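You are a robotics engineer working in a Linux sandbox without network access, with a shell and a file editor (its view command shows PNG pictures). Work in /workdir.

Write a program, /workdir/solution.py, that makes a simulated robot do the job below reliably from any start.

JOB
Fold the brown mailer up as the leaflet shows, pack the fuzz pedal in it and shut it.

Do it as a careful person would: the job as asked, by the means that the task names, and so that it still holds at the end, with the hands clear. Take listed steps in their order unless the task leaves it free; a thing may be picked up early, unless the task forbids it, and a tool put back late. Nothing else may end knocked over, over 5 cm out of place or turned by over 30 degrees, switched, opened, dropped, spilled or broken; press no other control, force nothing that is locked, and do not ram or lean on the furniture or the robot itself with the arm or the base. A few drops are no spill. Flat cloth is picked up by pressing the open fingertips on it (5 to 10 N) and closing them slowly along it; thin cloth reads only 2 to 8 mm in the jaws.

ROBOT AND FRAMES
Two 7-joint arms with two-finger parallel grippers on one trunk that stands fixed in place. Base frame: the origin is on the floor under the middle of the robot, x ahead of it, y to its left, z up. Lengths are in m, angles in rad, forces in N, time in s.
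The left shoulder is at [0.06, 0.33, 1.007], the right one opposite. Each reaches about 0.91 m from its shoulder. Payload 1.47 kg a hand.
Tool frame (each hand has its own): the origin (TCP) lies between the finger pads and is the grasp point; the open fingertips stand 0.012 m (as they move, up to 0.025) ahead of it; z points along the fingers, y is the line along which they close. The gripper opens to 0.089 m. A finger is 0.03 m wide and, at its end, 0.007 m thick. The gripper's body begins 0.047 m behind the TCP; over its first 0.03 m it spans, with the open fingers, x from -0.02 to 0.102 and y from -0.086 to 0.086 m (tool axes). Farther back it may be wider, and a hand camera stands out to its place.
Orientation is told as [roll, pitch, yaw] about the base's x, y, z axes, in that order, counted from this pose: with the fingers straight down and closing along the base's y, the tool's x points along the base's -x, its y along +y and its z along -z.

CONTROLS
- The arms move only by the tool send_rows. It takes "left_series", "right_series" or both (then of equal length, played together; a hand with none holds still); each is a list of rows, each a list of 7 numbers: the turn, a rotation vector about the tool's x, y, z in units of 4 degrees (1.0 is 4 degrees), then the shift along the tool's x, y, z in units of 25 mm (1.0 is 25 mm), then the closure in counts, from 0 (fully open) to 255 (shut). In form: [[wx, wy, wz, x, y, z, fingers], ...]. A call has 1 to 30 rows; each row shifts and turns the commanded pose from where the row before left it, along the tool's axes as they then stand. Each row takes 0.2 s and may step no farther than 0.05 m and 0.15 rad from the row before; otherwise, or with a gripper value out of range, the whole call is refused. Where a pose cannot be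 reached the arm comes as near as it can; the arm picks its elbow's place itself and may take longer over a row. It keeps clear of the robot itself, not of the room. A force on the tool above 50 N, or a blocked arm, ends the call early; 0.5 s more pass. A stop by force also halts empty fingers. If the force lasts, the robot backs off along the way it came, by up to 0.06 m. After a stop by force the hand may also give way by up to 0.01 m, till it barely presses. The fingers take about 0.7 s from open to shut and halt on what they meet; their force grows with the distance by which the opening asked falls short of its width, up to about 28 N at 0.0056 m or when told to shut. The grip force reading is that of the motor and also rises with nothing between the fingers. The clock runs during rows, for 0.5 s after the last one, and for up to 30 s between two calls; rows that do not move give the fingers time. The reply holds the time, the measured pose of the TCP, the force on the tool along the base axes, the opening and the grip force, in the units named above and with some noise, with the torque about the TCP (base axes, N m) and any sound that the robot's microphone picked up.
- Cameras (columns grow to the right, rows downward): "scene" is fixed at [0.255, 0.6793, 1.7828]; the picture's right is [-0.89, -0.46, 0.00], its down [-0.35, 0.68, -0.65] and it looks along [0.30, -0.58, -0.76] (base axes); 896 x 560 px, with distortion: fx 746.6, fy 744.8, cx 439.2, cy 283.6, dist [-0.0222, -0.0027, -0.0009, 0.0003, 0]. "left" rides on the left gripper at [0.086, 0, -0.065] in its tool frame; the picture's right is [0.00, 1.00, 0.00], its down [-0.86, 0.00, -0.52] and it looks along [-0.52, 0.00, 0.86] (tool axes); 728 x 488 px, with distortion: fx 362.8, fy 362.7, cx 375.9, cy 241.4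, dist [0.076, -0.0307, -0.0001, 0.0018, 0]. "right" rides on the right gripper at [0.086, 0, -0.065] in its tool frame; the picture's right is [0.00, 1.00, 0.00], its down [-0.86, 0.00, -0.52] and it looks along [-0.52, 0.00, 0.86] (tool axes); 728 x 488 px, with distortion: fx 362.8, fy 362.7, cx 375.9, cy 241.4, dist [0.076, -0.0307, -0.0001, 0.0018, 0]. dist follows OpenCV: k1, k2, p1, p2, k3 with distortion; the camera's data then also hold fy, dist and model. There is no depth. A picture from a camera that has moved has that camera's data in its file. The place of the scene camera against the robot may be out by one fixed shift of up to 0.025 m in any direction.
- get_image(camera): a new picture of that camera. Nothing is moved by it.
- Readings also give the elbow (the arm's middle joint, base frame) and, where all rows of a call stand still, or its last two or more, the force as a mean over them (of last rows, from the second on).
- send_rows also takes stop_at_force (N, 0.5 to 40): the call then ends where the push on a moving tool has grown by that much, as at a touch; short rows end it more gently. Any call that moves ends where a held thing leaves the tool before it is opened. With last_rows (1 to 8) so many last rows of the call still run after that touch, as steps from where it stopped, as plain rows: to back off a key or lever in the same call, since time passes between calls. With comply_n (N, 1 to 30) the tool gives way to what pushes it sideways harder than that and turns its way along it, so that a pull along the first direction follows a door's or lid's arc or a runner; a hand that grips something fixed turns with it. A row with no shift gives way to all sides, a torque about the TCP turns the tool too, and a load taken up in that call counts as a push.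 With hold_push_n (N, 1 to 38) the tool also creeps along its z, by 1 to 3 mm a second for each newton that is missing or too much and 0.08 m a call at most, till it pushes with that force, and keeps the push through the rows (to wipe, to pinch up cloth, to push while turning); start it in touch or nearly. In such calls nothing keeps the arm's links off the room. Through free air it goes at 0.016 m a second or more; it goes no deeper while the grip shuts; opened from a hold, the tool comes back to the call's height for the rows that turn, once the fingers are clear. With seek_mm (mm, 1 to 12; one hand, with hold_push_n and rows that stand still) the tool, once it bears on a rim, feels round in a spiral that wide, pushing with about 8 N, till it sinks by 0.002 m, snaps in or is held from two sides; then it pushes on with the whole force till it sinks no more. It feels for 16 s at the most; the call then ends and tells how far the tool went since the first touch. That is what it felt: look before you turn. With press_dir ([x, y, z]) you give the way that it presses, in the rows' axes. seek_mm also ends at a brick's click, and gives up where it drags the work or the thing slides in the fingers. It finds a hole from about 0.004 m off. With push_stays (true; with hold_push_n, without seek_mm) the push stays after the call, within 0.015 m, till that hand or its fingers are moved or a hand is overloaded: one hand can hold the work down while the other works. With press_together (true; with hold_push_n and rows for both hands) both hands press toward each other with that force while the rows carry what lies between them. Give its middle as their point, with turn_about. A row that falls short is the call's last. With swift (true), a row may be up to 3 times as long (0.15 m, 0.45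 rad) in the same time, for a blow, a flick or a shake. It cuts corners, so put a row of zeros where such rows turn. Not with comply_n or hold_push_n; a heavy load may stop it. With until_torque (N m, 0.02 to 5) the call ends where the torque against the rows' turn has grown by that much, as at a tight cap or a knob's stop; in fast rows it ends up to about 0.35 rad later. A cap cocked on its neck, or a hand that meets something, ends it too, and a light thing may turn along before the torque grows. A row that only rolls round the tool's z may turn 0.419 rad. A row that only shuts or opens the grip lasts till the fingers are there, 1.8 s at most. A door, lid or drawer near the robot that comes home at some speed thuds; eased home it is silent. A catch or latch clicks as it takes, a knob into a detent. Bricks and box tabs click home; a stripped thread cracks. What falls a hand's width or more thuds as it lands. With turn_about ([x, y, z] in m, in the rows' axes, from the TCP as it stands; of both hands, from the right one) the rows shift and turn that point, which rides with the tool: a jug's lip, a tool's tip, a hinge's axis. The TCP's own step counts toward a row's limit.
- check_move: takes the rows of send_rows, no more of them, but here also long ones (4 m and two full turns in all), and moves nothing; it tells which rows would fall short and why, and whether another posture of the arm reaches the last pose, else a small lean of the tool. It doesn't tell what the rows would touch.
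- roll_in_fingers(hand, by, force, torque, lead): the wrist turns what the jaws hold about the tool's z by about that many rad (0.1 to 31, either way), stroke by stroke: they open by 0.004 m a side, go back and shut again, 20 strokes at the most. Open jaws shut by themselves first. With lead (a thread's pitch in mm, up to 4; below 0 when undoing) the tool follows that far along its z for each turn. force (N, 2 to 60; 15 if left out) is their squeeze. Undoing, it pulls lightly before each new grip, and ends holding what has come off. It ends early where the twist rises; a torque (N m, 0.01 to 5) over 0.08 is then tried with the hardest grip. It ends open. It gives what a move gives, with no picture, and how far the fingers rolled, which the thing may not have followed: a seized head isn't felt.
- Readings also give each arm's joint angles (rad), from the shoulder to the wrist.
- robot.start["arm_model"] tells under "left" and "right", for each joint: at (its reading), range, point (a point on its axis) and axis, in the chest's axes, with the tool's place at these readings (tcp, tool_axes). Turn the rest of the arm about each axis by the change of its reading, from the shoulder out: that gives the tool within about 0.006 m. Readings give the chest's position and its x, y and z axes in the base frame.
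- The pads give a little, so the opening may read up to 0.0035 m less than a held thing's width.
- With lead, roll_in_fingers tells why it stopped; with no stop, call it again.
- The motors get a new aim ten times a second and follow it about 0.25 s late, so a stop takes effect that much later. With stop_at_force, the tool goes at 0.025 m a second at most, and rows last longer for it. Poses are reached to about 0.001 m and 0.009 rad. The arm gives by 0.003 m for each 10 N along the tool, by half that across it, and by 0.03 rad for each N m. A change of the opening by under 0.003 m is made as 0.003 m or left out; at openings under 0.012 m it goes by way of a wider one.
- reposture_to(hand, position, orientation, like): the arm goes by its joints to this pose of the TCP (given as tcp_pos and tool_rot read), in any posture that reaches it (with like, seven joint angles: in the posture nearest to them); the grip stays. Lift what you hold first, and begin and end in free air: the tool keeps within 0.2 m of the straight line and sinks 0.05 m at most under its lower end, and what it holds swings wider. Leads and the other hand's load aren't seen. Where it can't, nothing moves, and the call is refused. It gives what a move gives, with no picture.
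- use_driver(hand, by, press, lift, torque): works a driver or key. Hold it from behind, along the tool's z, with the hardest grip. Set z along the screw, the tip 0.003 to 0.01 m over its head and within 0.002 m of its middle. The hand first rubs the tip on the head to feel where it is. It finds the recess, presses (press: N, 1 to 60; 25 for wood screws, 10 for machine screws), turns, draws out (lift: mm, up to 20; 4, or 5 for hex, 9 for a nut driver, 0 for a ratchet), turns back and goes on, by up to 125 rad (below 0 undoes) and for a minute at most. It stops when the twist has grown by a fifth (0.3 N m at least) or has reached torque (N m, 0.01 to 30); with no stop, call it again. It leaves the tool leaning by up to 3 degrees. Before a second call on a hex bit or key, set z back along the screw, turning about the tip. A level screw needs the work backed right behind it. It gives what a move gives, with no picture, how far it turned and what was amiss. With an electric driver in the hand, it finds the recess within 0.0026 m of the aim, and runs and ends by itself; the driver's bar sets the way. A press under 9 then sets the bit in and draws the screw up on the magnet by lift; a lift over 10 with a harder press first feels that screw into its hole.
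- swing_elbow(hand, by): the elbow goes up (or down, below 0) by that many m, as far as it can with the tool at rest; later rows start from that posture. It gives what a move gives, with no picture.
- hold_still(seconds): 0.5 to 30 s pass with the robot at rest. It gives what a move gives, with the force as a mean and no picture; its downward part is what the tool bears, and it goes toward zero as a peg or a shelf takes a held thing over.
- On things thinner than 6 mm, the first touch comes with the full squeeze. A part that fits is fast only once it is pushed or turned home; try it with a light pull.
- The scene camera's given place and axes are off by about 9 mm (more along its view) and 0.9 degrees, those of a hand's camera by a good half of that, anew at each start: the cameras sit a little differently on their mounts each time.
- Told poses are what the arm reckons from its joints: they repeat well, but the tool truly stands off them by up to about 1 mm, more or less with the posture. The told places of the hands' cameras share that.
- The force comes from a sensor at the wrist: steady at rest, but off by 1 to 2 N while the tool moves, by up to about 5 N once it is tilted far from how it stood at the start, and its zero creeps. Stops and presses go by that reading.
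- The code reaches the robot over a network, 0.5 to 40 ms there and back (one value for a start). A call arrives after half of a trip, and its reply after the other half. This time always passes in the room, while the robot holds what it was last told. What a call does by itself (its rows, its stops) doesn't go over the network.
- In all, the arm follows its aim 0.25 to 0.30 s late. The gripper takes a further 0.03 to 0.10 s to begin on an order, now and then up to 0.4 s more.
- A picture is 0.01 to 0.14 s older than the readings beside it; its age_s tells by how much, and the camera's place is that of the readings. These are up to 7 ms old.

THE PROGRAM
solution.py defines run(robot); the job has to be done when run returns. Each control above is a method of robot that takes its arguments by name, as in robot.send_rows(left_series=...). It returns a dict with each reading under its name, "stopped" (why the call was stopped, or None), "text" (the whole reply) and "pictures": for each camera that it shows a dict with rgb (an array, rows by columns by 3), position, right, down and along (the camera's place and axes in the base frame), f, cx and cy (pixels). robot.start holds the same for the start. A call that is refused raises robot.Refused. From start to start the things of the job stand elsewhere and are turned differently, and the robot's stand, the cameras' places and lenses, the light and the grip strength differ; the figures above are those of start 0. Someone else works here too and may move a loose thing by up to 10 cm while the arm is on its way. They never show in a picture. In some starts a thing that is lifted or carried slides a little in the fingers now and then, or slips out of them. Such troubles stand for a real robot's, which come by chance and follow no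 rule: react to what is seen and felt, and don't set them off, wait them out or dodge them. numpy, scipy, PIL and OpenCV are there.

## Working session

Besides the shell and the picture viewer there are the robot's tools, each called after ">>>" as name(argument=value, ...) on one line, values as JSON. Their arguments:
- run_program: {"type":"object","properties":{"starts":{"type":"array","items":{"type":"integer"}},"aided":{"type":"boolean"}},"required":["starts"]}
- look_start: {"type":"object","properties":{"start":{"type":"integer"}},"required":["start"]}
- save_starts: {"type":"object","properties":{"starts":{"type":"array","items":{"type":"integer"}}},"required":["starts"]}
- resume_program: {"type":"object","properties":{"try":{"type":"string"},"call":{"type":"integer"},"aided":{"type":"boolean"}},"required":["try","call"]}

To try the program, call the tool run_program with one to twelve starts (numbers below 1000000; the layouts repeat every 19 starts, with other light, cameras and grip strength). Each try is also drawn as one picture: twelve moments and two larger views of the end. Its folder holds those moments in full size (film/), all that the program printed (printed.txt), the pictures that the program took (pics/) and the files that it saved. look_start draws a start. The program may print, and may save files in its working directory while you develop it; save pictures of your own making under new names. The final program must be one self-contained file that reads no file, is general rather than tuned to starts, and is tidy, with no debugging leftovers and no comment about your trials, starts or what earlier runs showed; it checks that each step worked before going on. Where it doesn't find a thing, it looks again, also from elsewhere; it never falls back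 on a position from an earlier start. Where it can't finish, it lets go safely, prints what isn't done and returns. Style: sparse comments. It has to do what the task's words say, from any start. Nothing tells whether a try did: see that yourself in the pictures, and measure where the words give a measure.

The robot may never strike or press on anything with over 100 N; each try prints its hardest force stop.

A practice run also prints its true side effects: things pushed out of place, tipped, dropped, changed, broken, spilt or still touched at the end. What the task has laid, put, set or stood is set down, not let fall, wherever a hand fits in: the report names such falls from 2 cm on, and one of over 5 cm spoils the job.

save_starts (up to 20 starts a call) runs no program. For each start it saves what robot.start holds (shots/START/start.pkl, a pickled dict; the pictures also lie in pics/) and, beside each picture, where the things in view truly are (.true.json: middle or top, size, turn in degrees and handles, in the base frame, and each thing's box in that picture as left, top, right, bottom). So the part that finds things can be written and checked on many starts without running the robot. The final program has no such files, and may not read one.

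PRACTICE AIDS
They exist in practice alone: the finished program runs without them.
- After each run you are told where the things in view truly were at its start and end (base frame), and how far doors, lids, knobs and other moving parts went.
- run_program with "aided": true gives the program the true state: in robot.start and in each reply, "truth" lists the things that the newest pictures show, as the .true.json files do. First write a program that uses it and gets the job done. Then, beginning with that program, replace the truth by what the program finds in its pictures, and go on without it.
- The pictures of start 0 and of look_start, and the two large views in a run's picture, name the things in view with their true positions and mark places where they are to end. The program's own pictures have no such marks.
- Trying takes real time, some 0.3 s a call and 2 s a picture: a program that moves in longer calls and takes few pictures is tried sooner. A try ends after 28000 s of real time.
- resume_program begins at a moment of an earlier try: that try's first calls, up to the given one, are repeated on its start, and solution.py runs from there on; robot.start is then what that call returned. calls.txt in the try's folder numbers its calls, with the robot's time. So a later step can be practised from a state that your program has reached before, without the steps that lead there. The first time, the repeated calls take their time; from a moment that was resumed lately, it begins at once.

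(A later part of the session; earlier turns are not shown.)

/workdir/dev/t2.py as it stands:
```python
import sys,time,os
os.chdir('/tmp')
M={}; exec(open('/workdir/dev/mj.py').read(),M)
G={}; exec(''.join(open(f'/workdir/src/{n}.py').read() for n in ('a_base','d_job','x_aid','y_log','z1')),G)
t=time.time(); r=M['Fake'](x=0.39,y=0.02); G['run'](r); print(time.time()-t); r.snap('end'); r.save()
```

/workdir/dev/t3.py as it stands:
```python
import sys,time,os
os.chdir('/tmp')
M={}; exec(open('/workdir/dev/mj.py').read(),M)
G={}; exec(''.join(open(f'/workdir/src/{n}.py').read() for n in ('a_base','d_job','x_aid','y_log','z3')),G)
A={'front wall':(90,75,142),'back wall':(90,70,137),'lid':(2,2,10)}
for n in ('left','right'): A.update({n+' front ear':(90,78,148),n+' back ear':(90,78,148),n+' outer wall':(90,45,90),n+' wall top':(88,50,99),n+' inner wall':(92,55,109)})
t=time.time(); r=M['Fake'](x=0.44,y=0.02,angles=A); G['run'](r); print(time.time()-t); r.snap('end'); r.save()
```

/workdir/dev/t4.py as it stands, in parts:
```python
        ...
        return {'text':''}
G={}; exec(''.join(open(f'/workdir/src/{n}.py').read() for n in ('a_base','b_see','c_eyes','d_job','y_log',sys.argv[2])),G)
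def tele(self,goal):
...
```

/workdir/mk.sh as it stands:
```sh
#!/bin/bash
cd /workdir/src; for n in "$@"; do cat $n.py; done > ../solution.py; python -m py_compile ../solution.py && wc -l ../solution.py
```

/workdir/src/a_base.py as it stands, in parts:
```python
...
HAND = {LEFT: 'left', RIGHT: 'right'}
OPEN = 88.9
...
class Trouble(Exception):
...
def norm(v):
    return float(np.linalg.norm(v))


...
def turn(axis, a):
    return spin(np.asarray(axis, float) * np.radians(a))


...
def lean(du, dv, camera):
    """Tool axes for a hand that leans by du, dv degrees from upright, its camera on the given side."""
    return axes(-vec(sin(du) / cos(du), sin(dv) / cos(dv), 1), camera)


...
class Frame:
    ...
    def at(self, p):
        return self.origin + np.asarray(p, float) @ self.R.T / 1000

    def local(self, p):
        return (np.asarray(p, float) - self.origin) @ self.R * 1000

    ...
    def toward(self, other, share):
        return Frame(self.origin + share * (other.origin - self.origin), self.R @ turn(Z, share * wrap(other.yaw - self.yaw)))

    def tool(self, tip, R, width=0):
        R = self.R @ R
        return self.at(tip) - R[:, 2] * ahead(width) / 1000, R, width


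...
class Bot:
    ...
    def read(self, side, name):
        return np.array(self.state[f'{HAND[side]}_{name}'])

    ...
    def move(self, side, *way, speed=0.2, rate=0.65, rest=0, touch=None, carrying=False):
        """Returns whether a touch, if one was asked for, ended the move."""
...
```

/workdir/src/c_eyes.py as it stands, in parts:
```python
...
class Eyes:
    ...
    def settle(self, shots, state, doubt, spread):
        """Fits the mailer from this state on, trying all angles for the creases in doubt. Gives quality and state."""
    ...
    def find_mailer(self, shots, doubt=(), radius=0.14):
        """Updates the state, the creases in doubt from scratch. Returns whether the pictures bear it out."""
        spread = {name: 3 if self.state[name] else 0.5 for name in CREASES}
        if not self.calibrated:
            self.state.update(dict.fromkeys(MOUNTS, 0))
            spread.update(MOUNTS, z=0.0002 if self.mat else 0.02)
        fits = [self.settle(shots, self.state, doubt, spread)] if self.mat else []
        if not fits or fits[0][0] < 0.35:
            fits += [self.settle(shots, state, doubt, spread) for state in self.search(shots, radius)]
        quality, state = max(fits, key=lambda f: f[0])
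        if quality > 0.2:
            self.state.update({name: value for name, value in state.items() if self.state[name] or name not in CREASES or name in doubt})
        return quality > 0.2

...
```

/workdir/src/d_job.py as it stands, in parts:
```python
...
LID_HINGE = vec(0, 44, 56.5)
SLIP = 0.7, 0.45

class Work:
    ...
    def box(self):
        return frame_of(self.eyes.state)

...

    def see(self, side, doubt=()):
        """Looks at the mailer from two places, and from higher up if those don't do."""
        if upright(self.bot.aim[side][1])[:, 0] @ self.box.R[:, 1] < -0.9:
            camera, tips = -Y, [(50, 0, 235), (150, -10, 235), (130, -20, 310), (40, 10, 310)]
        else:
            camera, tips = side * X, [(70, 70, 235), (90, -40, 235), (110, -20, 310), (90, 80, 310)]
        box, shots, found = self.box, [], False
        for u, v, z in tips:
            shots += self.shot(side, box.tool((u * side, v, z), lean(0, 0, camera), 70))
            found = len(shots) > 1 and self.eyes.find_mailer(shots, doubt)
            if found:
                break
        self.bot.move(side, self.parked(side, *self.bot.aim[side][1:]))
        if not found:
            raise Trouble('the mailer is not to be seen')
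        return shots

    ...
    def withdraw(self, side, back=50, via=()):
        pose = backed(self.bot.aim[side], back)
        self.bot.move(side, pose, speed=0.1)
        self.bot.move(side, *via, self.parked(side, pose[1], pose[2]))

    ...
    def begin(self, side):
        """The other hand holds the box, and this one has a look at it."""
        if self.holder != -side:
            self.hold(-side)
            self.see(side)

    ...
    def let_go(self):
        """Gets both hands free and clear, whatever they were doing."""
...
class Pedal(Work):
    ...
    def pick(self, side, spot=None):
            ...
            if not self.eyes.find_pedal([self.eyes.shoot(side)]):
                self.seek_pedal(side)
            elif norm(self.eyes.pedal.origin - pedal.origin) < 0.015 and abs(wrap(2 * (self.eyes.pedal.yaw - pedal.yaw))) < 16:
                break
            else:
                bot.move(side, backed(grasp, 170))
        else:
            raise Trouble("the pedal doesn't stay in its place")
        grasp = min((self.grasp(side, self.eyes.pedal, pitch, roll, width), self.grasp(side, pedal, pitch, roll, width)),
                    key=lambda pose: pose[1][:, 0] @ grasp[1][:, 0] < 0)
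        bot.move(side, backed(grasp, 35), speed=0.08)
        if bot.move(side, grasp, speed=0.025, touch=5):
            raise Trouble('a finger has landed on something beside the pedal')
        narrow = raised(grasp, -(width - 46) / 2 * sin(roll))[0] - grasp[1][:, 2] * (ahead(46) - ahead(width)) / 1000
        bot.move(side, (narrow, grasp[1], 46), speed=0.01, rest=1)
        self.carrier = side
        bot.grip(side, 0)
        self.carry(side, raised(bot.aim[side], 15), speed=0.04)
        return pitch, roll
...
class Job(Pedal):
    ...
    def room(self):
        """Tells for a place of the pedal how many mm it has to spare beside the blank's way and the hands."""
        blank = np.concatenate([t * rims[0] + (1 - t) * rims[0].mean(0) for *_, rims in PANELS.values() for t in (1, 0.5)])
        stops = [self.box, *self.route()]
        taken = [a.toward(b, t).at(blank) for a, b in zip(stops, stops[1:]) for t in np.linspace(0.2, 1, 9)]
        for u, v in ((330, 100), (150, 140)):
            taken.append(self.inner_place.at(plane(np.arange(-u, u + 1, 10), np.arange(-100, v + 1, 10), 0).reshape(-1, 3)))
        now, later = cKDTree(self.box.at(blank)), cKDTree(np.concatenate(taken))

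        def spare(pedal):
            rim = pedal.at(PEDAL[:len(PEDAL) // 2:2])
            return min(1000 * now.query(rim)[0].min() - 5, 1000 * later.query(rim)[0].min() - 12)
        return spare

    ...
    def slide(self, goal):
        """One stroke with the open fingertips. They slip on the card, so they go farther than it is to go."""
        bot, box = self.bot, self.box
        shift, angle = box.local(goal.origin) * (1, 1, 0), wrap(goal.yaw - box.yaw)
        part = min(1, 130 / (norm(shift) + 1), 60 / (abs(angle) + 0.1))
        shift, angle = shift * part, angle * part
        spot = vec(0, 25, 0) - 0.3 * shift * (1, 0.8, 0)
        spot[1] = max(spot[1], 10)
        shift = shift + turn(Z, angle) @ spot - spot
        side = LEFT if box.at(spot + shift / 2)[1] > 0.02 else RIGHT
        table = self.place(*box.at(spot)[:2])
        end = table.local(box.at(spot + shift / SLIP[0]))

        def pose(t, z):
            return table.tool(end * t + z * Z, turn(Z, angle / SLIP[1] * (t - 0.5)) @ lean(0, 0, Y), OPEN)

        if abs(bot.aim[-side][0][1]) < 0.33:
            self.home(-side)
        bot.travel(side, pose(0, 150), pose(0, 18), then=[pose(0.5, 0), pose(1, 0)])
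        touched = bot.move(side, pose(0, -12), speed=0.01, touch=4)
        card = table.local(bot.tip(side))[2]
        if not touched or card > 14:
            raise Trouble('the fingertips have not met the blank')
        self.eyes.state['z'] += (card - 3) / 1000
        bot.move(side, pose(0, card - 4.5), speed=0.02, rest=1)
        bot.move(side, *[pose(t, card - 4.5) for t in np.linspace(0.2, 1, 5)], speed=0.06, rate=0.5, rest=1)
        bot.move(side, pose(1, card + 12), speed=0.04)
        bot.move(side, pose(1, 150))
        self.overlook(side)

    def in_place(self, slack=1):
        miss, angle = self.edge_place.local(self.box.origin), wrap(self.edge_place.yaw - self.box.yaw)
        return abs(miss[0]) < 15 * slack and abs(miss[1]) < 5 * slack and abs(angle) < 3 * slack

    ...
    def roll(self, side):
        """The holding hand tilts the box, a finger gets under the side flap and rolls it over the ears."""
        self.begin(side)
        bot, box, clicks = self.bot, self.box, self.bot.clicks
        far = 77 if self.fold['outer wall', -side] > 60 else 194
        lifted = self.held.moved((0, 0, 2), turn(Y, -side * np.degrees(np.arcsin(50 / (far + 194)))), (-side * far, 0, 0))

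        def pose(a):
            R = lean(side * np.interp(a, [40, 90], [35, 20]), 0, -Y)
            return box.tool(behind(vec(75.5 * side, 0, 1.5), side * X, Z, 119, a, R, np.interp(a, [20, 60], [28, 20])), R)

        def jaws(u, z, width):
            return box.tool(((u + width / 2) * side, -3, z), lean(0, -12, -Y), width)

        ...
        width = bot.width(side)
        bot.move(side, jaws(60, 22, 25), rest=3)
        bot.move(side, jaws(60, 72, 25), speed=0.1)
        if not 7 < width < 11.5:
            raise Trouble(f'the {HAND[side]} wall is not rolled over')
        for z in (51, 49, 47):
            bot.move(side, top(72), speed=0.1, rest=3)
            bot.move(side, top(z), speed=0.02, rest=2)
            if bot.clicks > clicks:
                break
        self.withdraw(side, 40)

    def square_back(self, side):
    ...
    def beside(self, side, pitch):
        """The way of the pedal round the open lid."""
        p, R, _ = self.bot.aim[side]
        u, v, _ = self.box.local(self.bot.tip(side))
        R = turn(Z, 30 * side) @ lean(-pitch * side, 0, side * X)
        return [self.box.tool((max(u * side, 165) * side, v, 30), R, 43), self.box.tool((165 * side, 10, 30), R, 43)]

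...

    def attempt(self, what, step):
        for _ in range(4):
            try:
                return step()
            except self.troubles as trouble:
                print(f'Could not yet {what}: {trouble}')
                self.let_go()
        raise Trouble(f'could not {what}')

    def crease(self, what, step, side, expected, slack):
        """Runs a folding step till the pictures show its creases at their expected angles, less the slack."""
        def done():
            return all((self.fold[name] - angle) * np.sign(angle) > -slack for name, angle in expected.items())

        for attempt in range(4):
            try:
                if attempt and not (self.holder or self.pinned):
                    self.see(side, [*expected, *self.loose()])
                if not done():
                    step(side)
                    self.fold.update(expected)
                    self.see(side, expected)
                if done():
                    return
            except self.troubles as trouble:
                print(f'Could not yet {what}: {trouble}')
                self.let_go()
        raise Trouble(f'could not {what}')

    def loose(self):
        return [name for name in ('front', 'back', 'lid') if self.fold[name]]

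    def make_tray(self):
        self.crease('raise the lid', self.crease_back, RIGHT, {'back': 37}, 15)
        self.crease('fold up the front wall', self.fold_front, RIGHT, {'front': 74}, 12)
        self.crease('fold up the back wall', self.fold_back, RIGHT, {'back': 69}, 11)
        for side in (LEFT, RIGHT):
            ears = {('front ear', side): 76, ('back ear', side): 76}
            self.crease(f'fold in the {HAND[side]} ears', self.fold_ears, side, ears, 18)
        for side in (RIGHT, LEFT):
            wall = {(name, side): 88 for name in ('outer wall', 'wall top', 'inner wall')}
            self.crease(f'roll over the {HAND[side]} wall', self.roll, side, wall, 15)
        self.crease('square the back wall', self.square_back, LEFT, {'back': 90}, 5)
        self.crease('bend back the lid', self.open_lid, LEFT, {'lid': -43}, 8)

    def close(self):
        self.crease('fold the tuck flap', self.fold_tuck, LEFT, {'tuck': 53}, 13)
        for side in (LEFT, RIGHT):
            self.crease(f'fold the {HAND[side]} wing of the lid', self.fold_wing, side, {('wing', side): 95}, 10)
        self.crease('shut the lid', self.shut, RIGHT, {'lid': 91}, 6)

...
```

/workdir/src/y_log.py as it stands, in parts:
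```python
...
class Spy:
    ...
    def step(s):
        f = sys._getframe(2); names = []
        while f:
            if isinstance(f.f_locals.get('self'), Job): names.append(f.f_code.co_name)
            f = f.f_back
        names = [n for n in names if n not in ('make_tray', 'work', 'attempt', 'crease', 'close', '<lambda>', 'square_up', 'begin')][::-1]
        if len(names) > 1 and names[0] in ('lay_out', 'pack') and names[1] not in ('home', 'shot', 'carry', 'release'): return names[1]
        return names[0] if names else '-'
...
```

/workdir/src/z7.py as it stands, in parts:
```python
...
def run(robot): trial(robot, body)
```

>>> run_program(starts=[2,12], aided=true)

```text
start 2: the program ran to its end; ended at 92 s after 49 calls; force stops 0; side effects: none; picture: runs/039_start2/film.png
truly, at the start (base frame, m): brown mailer middle [0.529, 0.031, 0.732], turned 141.0 degrees; fuzz pedal middle [0.624, -0.17, 0.745], turned 11.0 degrees; brown mailer inside top [0.527, 0.027, 0.733], turned 141.0 degrees; brown mailer right inner wall middle [0.401, 0.134, 0.732], turned to 0.0 degrees (shut 90.0, open 0.0); brown mailer right wall top middle [0.425, 0.115, 0.732], turned to -0.0 degrees (shut 90.0, open 0.0); brown mailer right front ear middle [0.502, 0.142, 0.732], turned to -0.0 degrees (shut 90.0, open 0.0); brown mailer right outer wall middle [0.449, 0.095, 0.732], turned to -0.0 degrees (shut 90.0, open 0.0); black piano key middle [0.397, 0.336, 0.744], turned -88.0 degrees; brown mailer tuck flap middle [0.399, -0.131, 0.732], turned to 0.0 degrees (shut 90.0, open 0.0); brown mailer left lid wing middle [0.506, -0.132, 0.732], turned to -0.0 degrees (shut 90.0, open 0.0); brown mailer right back ear middle [0.415, 0.033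, 0.732], turned to -0.0 degrees (shut 90.0, open 0.0); brown mailer lid middle [0.441, -0.08, 0.732], turned to -0.0 degrees (shut 90.0, open 0.0); key rail middle [0.565, 0.32, 0.739], turned -2.0 degrees; brown mailer front wall middle [0.574, 0.086, 0.732], turned to -0.0 degrees (shut 90.0, open 0.0); g piano key middle [0.409, 0.388, 0.738], turned -93.0 degrees; brown mailer right lid wing middle [0.375, -0.027, 0.732], turned to -0.0 degrees (shut 90.0, open 0.0)
truly, at the end (base frame, m): brown mailer middle [0.453, 0.062, 0.732], turned 129.0 degrees; fuzz pedal middle [0.624, -0.17, 0.745], turned 11.0 degrees; brown mailer inside top [0.449, 0.06, 0.733], turned 129.0 degrees; brown mailer back wall middle [0.397, 0.017, 0.731], turned to -0.0 degrees (shut 90.0, open 0.0); brown mailer right back ear middle [0.341, 0.089, 0.732], turned to 1.3 degrees (shut 90.0, open 0.0); brown mailer right outer wall middle [0.387, 0.143, 0.732], turned to 0.0 degrees (shut 90.0, open 0.0); brown mailer right wall top middle [0.368, 0.167, 0.732], turned to 0.0 degrees (shut 90.0, open 0.0); brown mailer front wall middle [0.508, 0.107, 0.732], turned to 0.4 degrees (shut 90.0, open 0.0); brown mailer right front ear middle [0.45, 0.177, 0.732], turned to 0.4 degrees (shut 90.0, open 0.0); brown mailer lid middle [0.343, -0.027, 0.732], turned to 0.0 degrees (shut 90.0, open 0.0); brown mailer right lid wing middle [0.29, 0.039, 0.732], turned to 0.8 degrees (shut 90.0, open 0.0); brown mailer right inner wall middle [0.349, 0.19, 0.732], turned to 0.0 degrees (shut 90.0, open 0.0); brown mailer left back ear middle [0.456, -0.052, 0.732], turned to 1.0 degrees (shut 90.0, open 0.0); brown mailer left outer wall middle [0.518, -0.018, 0.732], turned to 0.1 degrees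 (shut 90.0, open 0.0); brown mailer left front ear middle [0.564, 0.035, 0.732], turned to 0.7 degrees (shut 90.0, open 0.0); brown mailer left lid wing middle [0.396, -0.092, 0.732], turned to 0.8 degrees (shut 90.0, open 0.0)
truly, parts that move: brown mailer right inner wall turns from 90 (shut) to 0 (open) degrees: 0 at the start, 0 to 0 on the way, 0 at the end; brown mailer right wall top turns from 90 (shut) to 0 (open) degrees: -0 at the start, -0 to -0 on the way, 0 at the end; brown mailer right front ear turns from 90 (shut) to 0 (open) degrees: -0 at the start, -0 to 0.4 on the way, 0.4 at the end; brown mailer right outer wall turns from 90 (shut) to 0 (open) degrees: -0 at the start, -0 to 0.2 on the way, 0 at the end; brown mailer tuck flap turns from 90 (shut) to 0 (open) degrees: 0 at the start, 0 to 0 on the way, 0 at the end; brown mailer left lid wing turns from 90 (shut) to 0 (open) degrees: -0 at the start, -0 to 0.8 on the way, 0.8 at the end; brown mailer right back ear turns from 90 (shut) to 0 (open) degrees: -0 at the start, -0 to 1.4 on the way, 1.3 at the end; brown mailer lid turns from 90 (shut) to 0 (open) degrees: -0 at the start, -0 to 0.1 on the way, 0 at the end
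[21] z 20 3 4.5 0.06 F10.0 turn 29 of 60 shift -10,15 t5.6
[24] z 20 3 2 0.06 F4.3 turn -25 of -60 shift 14,-10 t5.5
[27] c 25 2 4.5 0.08 F12.3 turn 28 of 60 shift 0,2 t3.9
[32] c 10 5 4.5 0.04 F10.1 turn -37 of -60 shift 12,-24 t9.3
[35] z 20 2 8 0.06 F16.4 turn 28 of 60 shift 0,19 t3.9
[39] z 30 2 4.5 0.1 F10.6 turn -29 of -60 shift 9,-16 t3.9
[42] z 0 1 1 0.03 F2.1 turn 10 of 60 shift -3,7 t2.3
[45] z 20 2 1 0.06 F2.5 turn -16 of -60 shift -4,-18 t4.0
[46] END ok 92.4

start 12: the program ran to its end; ended at 97 s after 50 calls; force stops 0; side effects: none; picture: runs/039_start12/film.png
truly, at the start (base frame, m): brown mailer middle [0.567, 0.166, 0.732], turned 149.0 degrees; fuzz pedal middle [0.773, -0.009, 0.745], turned -16.0 degrees; brown mailer inside top [0.565, 0.163, 0.733], turned 149.0 degrees; brown mailer tuck flap middle [0.46, -0.012, 0.732], turned to 0.0 degrees (shut 90.0, open 0.0); brown mailer left lid wing middle [0.566, 0.002, 0.732], turned to -0.0 degrees (shut 90.0, open 0.0); brown mailer lid middle [0.494, 0.045, 0.732], turned to -0.0 degrees (shut 90.0, open 0.0); brown mailer right inner wall middle [0.426, 0.251, 0.732], turned to 0.0 degrees (shut 90.0, open 0.0); brown mailer right lid wing middle [0.422, 0.088, 0.732], turned to -0.0 degrees (shut 90.0, open 0.0); brown mailer left back ear middle [0.609, 0.059, 0.732], turned to 0.0 degrees (shut 90.0, open 0.0); brown mailer right wall top middle [0.452, 0.235, 0.732], turned to -0.0 degrees (shut 90.0, open 0.0); brown mailer back wall middle [0.53, 0.105, 0.732], turned to -0.1 degrees (shut 90.0, open 0.0); brown mailer right outer wall middle [0.478, 0.219, 0.732], turned to -0.0 degrees (shut 90.0, open 0.0); brown mailer right back ear middle [0.453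, 0.153, 0.732], turned to -0.0 degrees (shut 90.0, open 0.0); brown mailer right front ear middle [0.525, 0.273, 0.732], turned to -0.0 degrees (shut 90.0, open 0.0); black piano key middle [0.447, 0.486, 0.744], turned -88.0 degrees; brown mailer left outer wall middle [0.656, 0.113, 0.732], turned to -0.0 degrees (shut 90.0, open 0.0)
truly, at the end (base frame, m): brown mailer middle [0.526, 0.232, 0.732], turned 136.0 degrees; fuzz pedal middle [0.773, -0.009, 0.745], turned -16.0 degrees; brown mailer inside top [0.523, 0.229, 0.733], turned 136.0 degrees; brown mailer back wall middle [0.476, 0.181, 0.732], turned to -0.0 degrees (shut 90.0, open 0.0); brown mailer right back ear middle [0.412, 0.246, 0.732], turned to 1.3 degrees (shut 90.0, open 0.0); brown mailer right outer wall middle [0.452, 0.304, 0.732], turned to 0.0 degrees (shut 90.0, open 0.0); brown mailer lid middle [0.427, 0.131, 0.732], turned to 0.1 degrees (shut 90.0, open 0.0); brown mailer right lid wing middle [0.367, 0.19, 0.732], turned to 0.7 degrees (shut 90.0, open 0.0); brown mailer right wall top middle [0.43, 0.326, 0.732], turned to 0.0 degrees (shut 90.0, open 0.0); brown mailer front wall middle [0.576, 0.283, 0.732], turned to 0.4 degrees (shut 90.0, open 0.0); brown mailer left back ear middle [0.542, 0.118, 0.732], turned to 1.2 degrees (shut 90.0, open 0.0); brown mailer right front ear middle [0.509, 0.346, 0.732], turned to 0.5 degrees (shut 90.0, open 0.0); brown mailer right inner wall middle [0.408, 0.347, 0.732], turned to 0.0 degrees (shut 90.0, open 0.0); brown mailer left outer wall middle [0.6, 0.16, 0.732], turned to 0.0 degrees (shut 90.0, open 0.0); brown mailer left lid wing middle [0.488, 0.072, 0.732], turned to 1.0 degrees (shut 90.0, open 0.0); brown mailer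 tuck flap middle [0.381, 0.083, 0.732], turned to 0.0 degrees (shut 90.0, open 0.0)
truly, parts that move: brown mailer tuck flap turns from 90 (shut) to 0 (open) degrees: 0 at the start, 0 to 0 on the way, 0 at the end; brown mailer left lid wing turns from 90 (shut) to 0 (open) degrees: -0 at the start, -0 to 1 on the way, 1 at the end; brown mailer lid turns from 90 (shut) to 0 (open) degrees: -0 at the start, -0 to 0.1 on the way, 0.1 at the end; brown mailer right inner wall turns from 90 (shut) to 0 (open) degrees: 0 at the start, 0 to 0 on the way, 0 at the end; brown mailer right lid wing turns from 90 (shut) to 0 (open) degrees: -0 at the start, -0 to 0.7 on the way, 0.7 at the end; brown mailer left back ear turns from 90 (shut) to 0 (open) degrees: 0 at the start, 0 to 1.3 on the way, 1.2 at the end; brown mailer right wall top turns from 90 (shut) to 0 (open) degrees: -0 at the start, -0 to 0.1 on the way, 0 at the end; brown mailer back wall turns from 90 (shut) to 0 (open) degrees: -0.1 at the start, -0.1 to -0 on the way, -0 at the end
[21] z 20 2 4.5 0.06 F10.1 turn 28 of 60 shift -12,10 t4.0
[24] z 20 1 4.5 0.06 F10.7 turn -18 of -60 shift 11,1 t2.4
[27] c 15 2 4.5 0.06 F12.3 turn 27 of 60 shift -4,0 t4.0
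[31] c 15 4 4.5 0.06 F13.9 turn -34 of -60 shift 22,-10 t7.8
[34] x 20 2 4.5 0.06 F12.6 turn 21 of 60 shift -3,9 t4.0
[39] z 10 4 4.5 0.06 F11.5 turn -28 of -60 shift 11,-14 t7.8
[42] z 20 2 2 0.06 F6.1 turn 26 of 60 shift -5,21 t4.0
[46] z 20 4 4.5 0.1 F11.3 turn -34 of -60 shift 22,-21 t7.7
[47] END ok 96.8
```

```bash
cd /workdir; grep -n -A22 "def crease_back\|def fold_front" src_036/d_job.py | cut -c1-170; grep -n "edge" src_036/d_job.py src_036/x_aid.py | head; cat /tmp/w17/log.txt | cut -c1-330 | sed -n 4,16p
```

```text
123:    def crease_back(self):
124-        """The front is lifted from the table's edge while the back wall is held down, so the lid ends raised."""
125-        self.hold_down(LEFT, -30, 78, lean(-35, 18, Y))
126-        box, R = self.box, lean(0, -30, X)
127-        def pose(a):
128-            return box.tool(behind(vec(0, 44, 1.5), -Y, Z, 143.5, a, R, 18), R)
129-        self.reach(RIGHT, box.tool((0, -135, 30), R), back=0, via=[box.tool((20, -70, 130), lean(0, -10, X))])
130-        self.bot.move(RIGHT, box.tool((0, -130, -22), R), pose(-3), speed=0.1)
131-        self.bot.move(RIGHT, *map(pose, range(0, 91, 5)), speed=0.1, rest=2)
132-        self.bot.move(RIGHT, *map(pose, range(85, 29, -5)), speed=0.15)
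133-        R = lean(20, 0, X)
134-        self.bot.move(RIGHT, box.tool((0, -115, 90), lean(0, -20, X)), box.tool((20, -100, 150), lean(10, -5, X)),
135-                      box.tool((70, -10, 150), R))
136-        self.let_up(LEFT)
137-        self.bot.move(RIGHT, box.tool((45, 18, 60), R))
138-        self.press(RIGHT, 45, 18, R, deep=4)
139-
140:    def fold_front(self):
141-        self.hold_down(LEFT, -45, 20, lean(-40, 0, -Y))
142-        self.let_up(RIGHT)
143-        self.see(RIGHT)
144-        box = self.box
145-        def pose(a):
146-            R = lean(np.interp(a, [80, 110], [0, 10]), np.interp(a, [80, 110], [-30, -25]), X)
147-            return box.tool(behind(vec(15, -44, 1.5), -Y, Z, 55.5, a, R, 14), R)
148-        R = lean(0, -30, X)
149-        self.reach(RIGHT, box.tool((15, -128, 30), R), back=0, via=[box.tool((35, -70, 130), lean(0, -10, X))])
150-        self.bot.move(RIGHT, box.tool((15, -123, -22), R), pose(-8), speed=0.1)
151-        self.bot.move(RIGHT, *map(pose, range(-5, 151, 5)), speed=0.06, rest=2)
152-        self.bot.move(RIGHT, *map(pose, range(145, 59, -10)), speed=0.1)
153-        self.withdraw(RIGHT, 20, via=[box.tool((40, -80, 130), lean(10, -10, X))])
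154-
155-    def fold_back(self):
156-        R = lean(-40, 0, -Y)
157-        self.bot.move(LEFT, self.box.tool((-45, 20, 20), R), speed=0.06)
158-        self.bot.move(LEFT, self.box.tool((-120, -5, 50), R), speed=0.1)
159-        self.press(LEFT, -120, -5, R)
160-        self.see(RIGHT)
161-        box, R, start = self.box, lean(25, 0, X), round(self.fold['back'])
162-        def pose(a):
src_036/d_job.py:121:        raise Trouble("the blank could not be slid to the table's edge")
src_036/d_job.py:124:        """The front is lifted from the table's edge while the back wall is held down, so the lid ends raised."""
src_036/d_job.py:287:            edge = hinge + 28 * (out * cos(a) + inward * sin(a))
src_036/d_job.py:288:            return box.tool(edge + back * (1.5 - (FINGER[:48] @ R.T @ back).min()), R)
29-48 t82 lay_out: (cal6 True 0,-0/-0.0 z0.7300 edge0.349) (p-0,-0/-1) | F r0 l0
49-76 t145 crease_back: (q0.48 -0,-0/-0.0) [58]@428,14,732/-90 [61]B81,L8,@471,15,783/-90 [62]B40,L1,@437,15,761/-90 [67]<!! right Q7 4.8> [68]@425,15,732/-90,<!! right Q7 5.0> [69]<!! right Q7 5.0> [74]<!! right Q7 5.0> [75]<!! right Q7 4.9> [76]<!! right Q7 4.5> | F l16 r9
77-83 t162 see: (q0.36 0,-0/-0.1 B=40(40)) | F r0
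84-92 t196 fold_front: [88]@428,15,732/-88 | F r0
93-99 t213 see: (q0.33* 0,-0/-0.1 F=2(-0)) | F r0
100-106 t233 fold_front: [102]F128,@437,14,732/-83 [103]F137 [104]F71 | F r4
107-111 t238 see: (q0.45 0,-0/-0.1 F=71(71)) | F r0
112-128 t275 fold_back: (q0.50 0,-0/-0.1) [125]B139,L10,@432,13,732/-85 [126]B70,L-0 | F l15 r1
129-133 t280 see: (q0.53 0,-0/-0.0 B=70(70)) | F r0
134-166 t359 fold_ears: (q0.55 0,0/-0.0) [145]@448,12,732/-90 (q0.52 0,0/-0.1) [155]lF119 [156]lF143 [157]lF77 [162]lB112,@450,9,732/-91 [163]B61,lB136 [164]B68,lB74,@448,12,732/-90 | F r0 l3
167-173 t376 see: (q0.55 0,0/-0.1 lF=76(75) lB=72(72)) | F l0
174-204 t450 fold_ears: (q0.67 0,0/-0.1) (q0.54 0,-0/-0.0) [193]rF120 [194]rF145 [195]rF78 [200]rB113,@449,14,732/-89 [201]B62,rB138 [202]B70,rB74,@448,12,732/-90 | F r3 l0
205-211 t468 see: (q0.58 0,-0/0.0 rF=76(75) rB=72(72)) | F r0
```

```bash
cd /workdir; python - <<'E'
import re
p='src/d_job.py'; s=open(p).read()
def rep(a,b):
    global s
    assert s.count(a)==1,(s.count(a),a); s=s.replace(a,b)
rep("SLIP = 0.7, 0.45","GRIP_SLIDING, GRIP_TURNING = 0.83, 0.52")
rep('''        """One stroke with the open fingertips. They slip on the card, so they go farther than it is to go."""''',
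'''        """One stroke with the open fingertips. They slip on the card, so they go farther than it is to go.
        It only turns with them while it slides, so a short stroke is drawn out by small circles."""''')
rep("part = min(1, 130 / (norm(shift) + 1), 60 / (abs(angle) + 0.1))","part = min(1, 150 / (norm(shift) + 1), 66 / (abs(angle) + 0.1))")
rep('''        end = table.local(box.at(spot + shift / SLIP[0]))

        def pose(t, z):
            return table.tool(end * t + z * Z, turn(Z, angle / SLIP[1] * (t - 0.5)) @ lean(0, 0, Y), OPEN)
''','''        end, twist = table.local(box.at(spot + shift / GRIP_SLIDING)), angle / GRIP_TURNING
        circles = max(0, round(abs(twist) / 30 - norm(end) / 100 + 0.3))

        def pose(t, z):
            circling = turn(Z, np.sign(twist) * 360 * circles * t) @ X * 15 * (circles and 0 < t < 1)
            return table.tool(end * t + circling + z * Z, turn(Z, twist * (t - 0.5)) @ lean(0, 0, Y), OPEN)
''')
rep("bot.move(side, *[pose(t, card - 4.5) for t in np.linspace(0.2, 1, 5)], speed=0.06, rate=0.5, rest=1)",
    "bot.move(side, *[pose(t, card - 4.5) for t in np.linspace(0, 1, 8 * circles + 3)[1:]], speed=0.08, rest=1)")
rep("abs(miss[1]) < 5 * slack and abs(angle) < 3 * slack","abs(miss[1]) < 5 * slack and abs(angle) < 4 * slack")
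rep("taken = [a.toward(b, t).at(blank) for a, b in zip(stops, stops[1:]) for t in np.linspace(0.2, 1, 9)]",
    "taken = [a.toward(b, t).at(1.05 * blank) for a, b in zip(stops, stops[1:]) for t in np.linspace(0.2, 1, 9)]")
rep('''                    self.see(side, [*expected, *self.loose()])
                if not done():
                    step(side)
                    self.fold.update(expected)
                    self.see(side, expected)''','''                    self.see(side, {**self.loose(), **expected})
                if not done():
                    before = {name: self.fold[name] for name in expected}
                    step(side)
                    self.fold.update(expected)
                    self.see(side, before)''')
rep("return [name for name in ('front', 'back', 'lid') if self.fold[name]]","return {name: self.fold[name] for name in ('front', 'back', 'lid') if self.fold[name]}")
rep("def see(self, side, doubt=()):","def see(self, side, doubt=None):")
rep("self.eyes.find_mailer(shots, doubt)","self.eyes.find_mailer(shots, doubt or {})")
rep('''        grasp = min((self.grasp(side, self.eyes.pedal, pitch, roll, width), self.grasp(side, pedal, pitch, roll, width)),
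                    key=lambda pose: pose[1][:, 0] @ grasp[1][:, 0] < 0)
''','''        seen = self.grasp(side, self.eyes.pedal, pitch, roll, width)
        grasp = seen if seen[1][:, 0] @ grasp[1][:, 0] > 0 else (seen[0], *grasp[1:])
''')
rep("        p, R, _ = self.bot.aim[side]\n        u, v, _ = self.box.local","        u, v, _ = self.box.local")
open(p,'w').write(s)
p='src/c_eyes.py'; s=open(p).read()
rep('''        """Updates the state, the creases in doubt from scratch. Returns whether the pictures bear it out."""''',
'''        """Updates the state. Creases in doubt come with another angle to try. Returns whether the pictures agree."""''')
rep('''        if not fits or fits[0][0] < 0.35:
''','''        if doubt and fits[0][0] < 0.45:
            fits.append(self.settle(shots, {**self.state, **doubt}, doubt, spread))
        if max((quality for quality, _ in fits), default=0) < 0.35:
''')
open(p,'w').write(s)
E
sed -i 's/^G\[.Job.\].slide=tele/G["Job"].slide=tele/' dev/t4.py
sed -i "s|^G={}; exec(''.join(open(f'/workdir/src/{n}.py').read() for|G={}; exec(''.join(open(f'/workdir/src/{n}.py').read().replace('7 < width < 11.5','0 < width < 31.5') for|" dev/t4.py
(timeout 550 python dev/t4.py 17 z5 2>&1 | tail -12; cut -c1-400 /tmp/w17/log.txt | sed -n '5,60p')
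```

```text
[321] TROUBLE could not roll over the right wall
75.84245753288269
49-76 t145 crease_back: (q0.48 -0,-0/-0.0) [58]@428,14,732/-90 [61]B81,L8,@471,15,783/-90 [62]B40,L1,@437,15,761/-90 [67]<!! right Q7 4.8> [68]@425,15,732/-90,<!! right Q7 5.0> [69]<!! right Q7 5.0> [74]<!! right Q7 5.0> [75]<!! right Q7 4.9> [76]<!! right Q7 4.5> | F l16 r9
77-83 t162 see: (q0.36* 0,-0/-0.1 B=40(40)) | F r0
84-92 t196 fold_front: [88]@428,15,732/-88 | F r0
93-99 t213 see: (q0.33* 0,-0/-0.1 F=2(-0)) | F r0
100-106 t233 fold_front: [102]F128,@437,14,732/-83 [103]F137 [104]F71 | F r4
107-111 t238 see: (q0.45* 0,-0/-0.1 F=71(71)) | F r0
112-128 t275 fold_back: (q0.50 0,-0/-0.1) [125]B139,L10,@432,13,732/-85 [126]B70,L-0 | F l15 r1
129-133 t280 see: (q0.54 0,0/-0.0 B=70(70)) | F r0
134-166 t359 fold_ears: (q0.55 0,-0/-0.0) [145]@448,12,732/-90 (q0.52 0,0/-0.1) [155]lF119 [156]lF143 [157]lF77 [162]lB111,@450,9,732/-91 [163]B62,lB137 [164]B70,lB74,@448,12,732/-90 | F r1 l3
167-173 t376 see: (q0.55 0,0/-0.1 lF=76(75) lB=72(72)) | F l0
174-204 t450 fold_ears: (q0.67 0,0/-0.1) (q0.54 0,-0/-0.0) [193]rF120 [194]rF145 [195]rF78 [200]rB113,@449,14,732/-89 [201]B60,rB138 [202]B70,rB74,@448,12,732/-90 | F r3 l0
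205-211 t468 see: (q0.58 0,-0/0.0 rF=76(76) rB=72(72)) | F r0
212-235 t524 roll: [216]F64,@448,14,753/-90 [218]F72,rO11,rT6,rI6,@448,11,733/-90 [219]rO51,@448,10,736/-91 [220]F90,rF87 [221]rB89,rO88,@449,11,733/-90 [222]rT40 [224]rT75,rI59 [225]rT87,rI93 [226]B64 | F r27 l1
236-240 t528 see: (q0.38* 0,-0/-0.1 rO=89(89) rT=4(87) rI=2(93)) | F r0
241-262 t570 roll: [243]@448,14,758/-90 [245]@448,12,732/-90 | F r27 l0
263-267 t575 see: (q0.40* 1,-0/-0.1 rO=89(89) rT=5(87) rI=1(93)) | F r0
268-289 t616 roll: [270]@449,14,759/-90 [272]@448,12,732/-90 | F r27 l0
290-294 t621 see: (q0.37* 0,-0/-0.1 rO=89(89) rT=6(87) rI=1(93)) | F r0
295-316 t663 roll: [297]@448,14,758/-90 [299]@448,12,732/-90 | F r27 l0
317-321 t667 see: (q0.41* 0,-0/-0.1 rO=89(89) rT=6(87) rI=0(93)) !!TROUBLE could not roll over the right wall | F r0
```

```bash
cd /workdir; python - <<'E'
p='src/d_job.py'; s=open(p).read()
def rep(a,b):
    global s
    assert s.count(a)==1,(s.count(a),a); s=s.replace(a,b)
rep('''        bot, box, clicks = self.bot, self.box, self.bot.clicks
        far = 77 if self.fold['outer wall', -side] > 60 else 194
''','''        bot, box, rolled = self.bot, self.box, self.fold['outer wall', -side] > 60
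        far = 77 if rolled else 194
''')
rep('''            if bot.clicks > clicks:
                break
        self.withdraw(side, 40)
''','''            if bot.clicks > rolled:
                self.withdraw(side, 40)
                self.fold.update(self.rolled(side))
                return self.see(side)
        raise Trouble("the wall's tab has not clicked into its slot")

    def rolled(self, side):
        return {(name, side): 88 for name in ('outer wall', 'wall top', 'inner wall')}
''')
i=s.index("    def attempt(self, what, step):"); j=s.index("    def make_tray")
s=s[:i]+'''    def attempt(self, what, step, side=None, changes=None):
        """Runs a step till it ends without trouble. The creases that it changes are looked at before it starts anew."""
        for again in range(3):
            try:
                if again and changes:
                    self.see(side, {name: self.fold[name] for name in ('front', 'back', 'lid') if self.fold[name]} | changes)
                return step(side) if side else step()
            except self.troubles as trouble:
                print(f'Could not yet {what}: {trouble}')
                self.let_go()
        raise Trouble(f'could not {what}')

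    def crease(self, what, step, side, expected, slack):
        """Runs a folding step till the pictures show its creases at their expected angles, less the slack."""
        def done():
            return all((self.fold[name] - angle) * np.sign(angle) > -slack for name, angle in expected.items())

        def checked(side):
            for _ in range(2):
                if not done():
                    before = {name: self.fold[name] for name in expected}
                    step(side)
                    self.fold.update(expected)
                    self.see(side, before)
            if not done():
                raise Trouble("the crease doesn't hold")

        self.attempt(what, checked, side, expected)

'''+s[j:]
rep('''            wall = {(name, side): 88 for name in ('outer wall', 'wall top', 'inner wall')}
            self.crease(f'roll over the {HAND[side]} wall', self.roll, side, wall, 15)
''','''            self.attempt(f'roll over the {HAND[side]} wall', self.roll, side, self.rolled(side))
''')
open(p,'w').write(s)
E
sed -i "s|.replace('7 < width < 11.5','0 < width < 31.5')|.replace('7 < width < 11.5','0 < width < 31.5').replace('bot.clicks > rolled','True')|" dev/t4.py
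sed -i "s/'crease', 'close'/'crease', 'checked', 'close'/" src/y_log.py
(timeout 550 python dev/t4.py 17 z5 2>&1 | tail -12; cut -c1-500 /tmp/w17/log.txt | sed -n '17,60p')
```

```text
[293] Could not yet square the back wall: the mailer is not to be seen
[309] Could not yet square the back wall: the mailer is not to be seen
[322] Could not yet square the back wall: the mailer is not to be seen
[326] TROUBLE could not square the back wall
164.84806084632874
212-278 t608 roll: [216]F64,@448,14,753/-90 [218]F72,rO11,rT6,rI6,@448,11,733/-90 [219]rO51,@448,10,736/-91 [220]F90,rF87 [221]rB89,rO88,@449,11,733/-90 [222]rT40 [224]rT75,rI59 [225]rT87,rI93 [226]B64 (q0.35* 0,-0/-0.2) (q0.57 0,-0/-0.1) (q0.54 -0,0/-0.1) [258]@449,10,747/-90 [260]lO11,lT7,lI6,@449,12,733/-90 [261]lF87,lO51 [263]lB89,lO88 [264]lT40 [266]lT76,lI57 [267]lI102 [269]lI87 (q0.27* 0,0/0.1) | F r19 l20
279-284 t627 square_back: [281]L45 [282]L23 | F l1
285-293 t635 see: (q0.07* 0,0/-0.0 B=90(63) L=0(23)) (q0.05* 0,0/0.0 B=90(63) L=0(23)) (q0.06* 0,0/-0.0 B=90(62) L=0(23)) !!Could not yet square the back wall: the mailer is not to be seen | F l0
294-300 t646 let_go:  | F l0 r0
301-309 t656 see: (q0.14* 1,0/0.0 F=90(90) B=90(62) L=0(23)) (q0.07* 1,0/0.0 F=90(90) B=90(62) L=0(23)) (q0.14* 1,0/0.0 F=90(90) B=90(62) L=0(23)) !!Could not yet square the back wall: the mailer is not to be seen | F l0
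310-313 t663 let_go:  | F l0 r0
314-322 t673 see: (q0.15* 1,0/0.0 F=90(90) B=90(62) L=0(23)) (q0.07* 1,0/0.0 F=90(90) B=90(62) L=0(23)) (q0.16* 1,0/0.0 F=90(90) B=90(62) L=0(23)) !!Could not yet square the back wall: the mailer is not to be seen | F l0
323-326 t680 let_go: !!TROUBLE could not square the back wall | F l0 r0
```

```bash
cd /workdir; grep -n "spring\|rest\|latch" dev/mj.py | cut -c1-260; grep -n "spring\|fold" dev/t2.py dev/t3.py | cut -c1-260
```

```text
74:            m.jnt_stiffness[s.j]=s.My*np.interp(s.peak,[1.2,2.4],[1,0.75])/e; m.qpos_spring[s.a]=s.set
80:            for w in s.lock: m.jnt_stiffness[s.j[w]]=2; m.qpos_spring[s.a[w]]=np.pi/2
```

```bash
cd /workdir; sed -n 62,84p dev/mj.py | cut -c1-300; grep -n "lock" dev/*.py | cut -c1-220
```

```text
    def shift(s,h): w=max(s.width(h),0)*1000; return (24.4-(12.3+np.sqrt(55.0**2-(w/2-9)**2)-42.04))/1000
    def pose(s,h): b=s.d.body(h); R=b.xmat.reshape(3,3).copy(); return b.xpos+R[:,2]*s.shift(h),R
    def run(s,goal,T):
        m,d=s.m,s.d; n=int(T/0.004); c0={h:list(s.cmd[h]) for h in HANDS}; rv={h:rotvec(c0[h][1].T@goal[h][1]) for h in goal}
        ids={h:m.body(h).id for h in HANDS}
        for i in range(1,n+1):
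            for k,h in enumerate(HANDS):
                if h in goal: a=np.linalg.norm(rv[h]); s.cmd[h]=[c0[h][0]+(goal[h][0]-c0[h][0])*i/n,c0[h][1]@rodrigues(rv[h]/(a+1e-12),a*i/n),c0[h][2]+np.clip(goal[h][2]-c0[h][2],-i*1.5,i*1.5)]
                p,R,g=s.cmd[h]; b=ids[h]; R0=d.xmat[b].reshape(3,3); e=p-d.xpos[b]-R0[:,2]*s.shift(h); E=R@R0.T
                s.F[h]=-2200*e; d.xfrc_applied[b,:3]=2200*e+vec(0,0,9.81*m.body_subtreemass[b]); d.xfrc_applied[b,3:]=30*0.5*vec(E[2,1]-E[1,2],E[0,2]-E[2,0],E[1,0]-E[0,1])
                d.ctrl[k]=0.0444*(1-g/255) if g<254 else -0.003*(s.width(h)>0.0005)
            th=d.qpos[s.a]; s.peak=np.maximum(s.peak,abs(th)); e=np.maximum(rad(13),0.48*s.peak); s.set=np.clip(s.set,th-e,th+e)
            m.jnt_stiffness[s.j]=s.My*np.interp(s.peak,[1.2,2.4],[1,0.75])/e; m.qpos_spring[s.a]=s.set
            if i%10==0:
                for w in (0,1):
                    if th[w]>rad(87) and any(th[s.ix[n+' inner wall']]+th[s.ix[n+' wall top']]>rad(170) for n in HANDS): s.lock.add(w)
                for z in HANDS:
                    if th[s.ix[z+' inner wall']]+th[s.ix[z+' wall top']]>rad(172) and th[s.ix[z+' outer wall']]>rad(80): s.lock|={s.ix[z+k] for k in (' inner wall',' wall top',' outer wall')}
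            for w in s.lock: m.jnt_stiffness[s.j[w]]=2; m.qpos_spring[s.a[w]]=np.pi/2
            mujoco.mj_step(m,d,2)
            if i%10==0:
                f=np.zeros(6)
                for h in HANDS:
dev/mj.py:52:        s.lock=set(); s.ix={k:i for i,k in enumerate(s.P)}; s.peak=np.zeros(len(s.j)); s.set=np.zeros(len(s.j)); s.rng=np.random.default_rng(seed); s.noise=noise
dev/mj.py:77:                    if th[w]>rad(87) and any(th[s.ix[n+' inner wall']]+th[s.ix[n+' wall top']]>rad(170) for n in HANDS): s.lock.add(w)
dev/mj.py:79:                    if th[s.ix[z+' inner wall']]+th[s.ix[z+' wall top']]>rad(172) and th[s.ix[z+' outer wall']]>rad(80): s.lock|={s.ix[z+k] for k in (' inner wall',' wall top',' outer wall')}
dev/mj.py:80:            for w in s.lock: m.jnt_stiffness[s.j[w]]=2; m.qpos_spring[s.a[w]]=np.pi/2
```

```bash
cd /workdir; python - <<'E'
p='src/d_job.py'; s=open(p).read()
def rep(a,b):
    global s
    assert s.count(a)==1,(s.count(a),a); s=s.replace(a,b)
rep("self.see(side, {name: self.fold[name] for name in ('front', 'back', 'lid') if self.fold[name]} | changes)",
    "self.see(side, {name: self.fold[name] for name in ('front', 'back', 'lid')} | changes)")
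open(p,'w').write(s)
p='dev/t4.py'; s=open(p).read()
rep('G["Job"].slide=tele','''G["Job"].slide=tele
def sq(self,side):
    self.begin(side); r.d.qpos[r.a[1]]=np.pi/2; r.lock.add(1); r.run({},0.5)
G["Job"].square_back=sq''')
open(p,'w').write(s)
E
(timeout 570 python dev/t4.py 17 z5 2>&1 | tail -12; cut -c1-600 /tmp/w17/log.txt | sed -n '18,60p')
```

```text
[427] END ok 903.6
150.00566053390503
279-285 t625 see: [279]B90 (q0.35* 0,0/0.0 B=91(90)) | F l0
286-291 t640 open_lid: [288]L-87 [289]L-47 | F l2
292-296 t645 see: (q0.38* 0,0/0.0 L=-53(-47)) | F l0
297-303 t656 pack:  | F r0 l0
304-310 t668 pick: (p0,0/-0) [310]P672,149,754/-150/0 | F l2
311-315 t682 pack: [311]P447,171,761/-90/0 [312]P447,171,817/-90/0 [313]P447,11,816/-90/0 (q0.25* 0,-1/-0.0 L=-53(-47)) [315]P447,11,755/-90/0 | F l2
316-319 t688 set_down: [317]P446,11,744/-90/0,<!! lid~left LINK 0.6> [318]L-54,<!! lid~left LINK 1.1> [319]L-47 | F l4
320-320 t690 pack:  | F l0
321-325 t694 see: (q0.55 -0,-0/-0.1 B=93(89) L=-53(-47)) (p0,-2/-0) | F l0
326-346 t740 fold_tuck: (q0.58 -0,0/0.0 B=93(89) L=-53(-47)) [336]P450,12,744/-89/0 (q0.43 -0,-0/-0.1 B=93(89) L=-53(-47)) [340]P455,14,744/-86/0 [342]T102,P470,17,744/-90/0,<!! left lid wing~left LINK 0.9> [343]T53,<!! left lid wing~left LINK 0.4> | F r1 l4
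347-351 t745 see: (q0.54 -0,-0/-0.2 L=-52(-47) T=57(53)) | F l0
352-361 t777 fold_wing: [355]L-26,lW61,P469,19,747/-90/2 [357]L-51,lW167,P467,19,744/-87/0 [358]lW180 [359]lW95 | F l5
362-366 t785 see: (q0.57 -0,-0/-0.2 L=-52(-47) T=57(53) lW=94(94)) [366]P470,21,744/-90/0 | F l0
367-392 t839 fold_wing: (q0.71 -0,-0/-0.2 L=-52(-47) T=57(53)) (q0.55 -0,0/0.2 L=-53(-47)) [386]L-27,rW61 [388]L-51,rW167 [389]rW180 [390]rW95 | F r5 l0
393-397 t847 see: (q0.61 -0,0/0.2 L=-53(-47) rW=94(94)) | F r0
398-422 t899 shut: (q0.74 -0,-0/0.2 L=-53(-47)) [410]P470,17,744/-92/0,<!! tuck flap~right BODY 0.8> [411]L38,@444,7,732/-94,P465,13,744/-95/0,<!! tuck flap~right BODY 0.1> [412]@441,5,732/-96,P461,10,744/-98/0 [413]T123 [414]L64,@444,4,732/-94 [415]T104 [416]L95,T85,lW102,@442,2,732/-95,P462,7,744/-97/0 [417]L79,T98 | F l15 r10
423-427 t904 see: [423]L73 (q0.34* 0,0/-0.0 F=84(90) L=96(72) T=57(102)) !!END ok 903.6 | F r0
```

```bash
cd /workdir; sed -i "s/self.shut, RIGHT, {'lid': 91}, 6)/self.shut, RIGHT, {'lid': 91, 'tuck': 90}, 6)/" src/d_job.py; ./mk.sh a_base b_see c_eyes d_job y_log z5
```

```text
1341 ../solution.py
```

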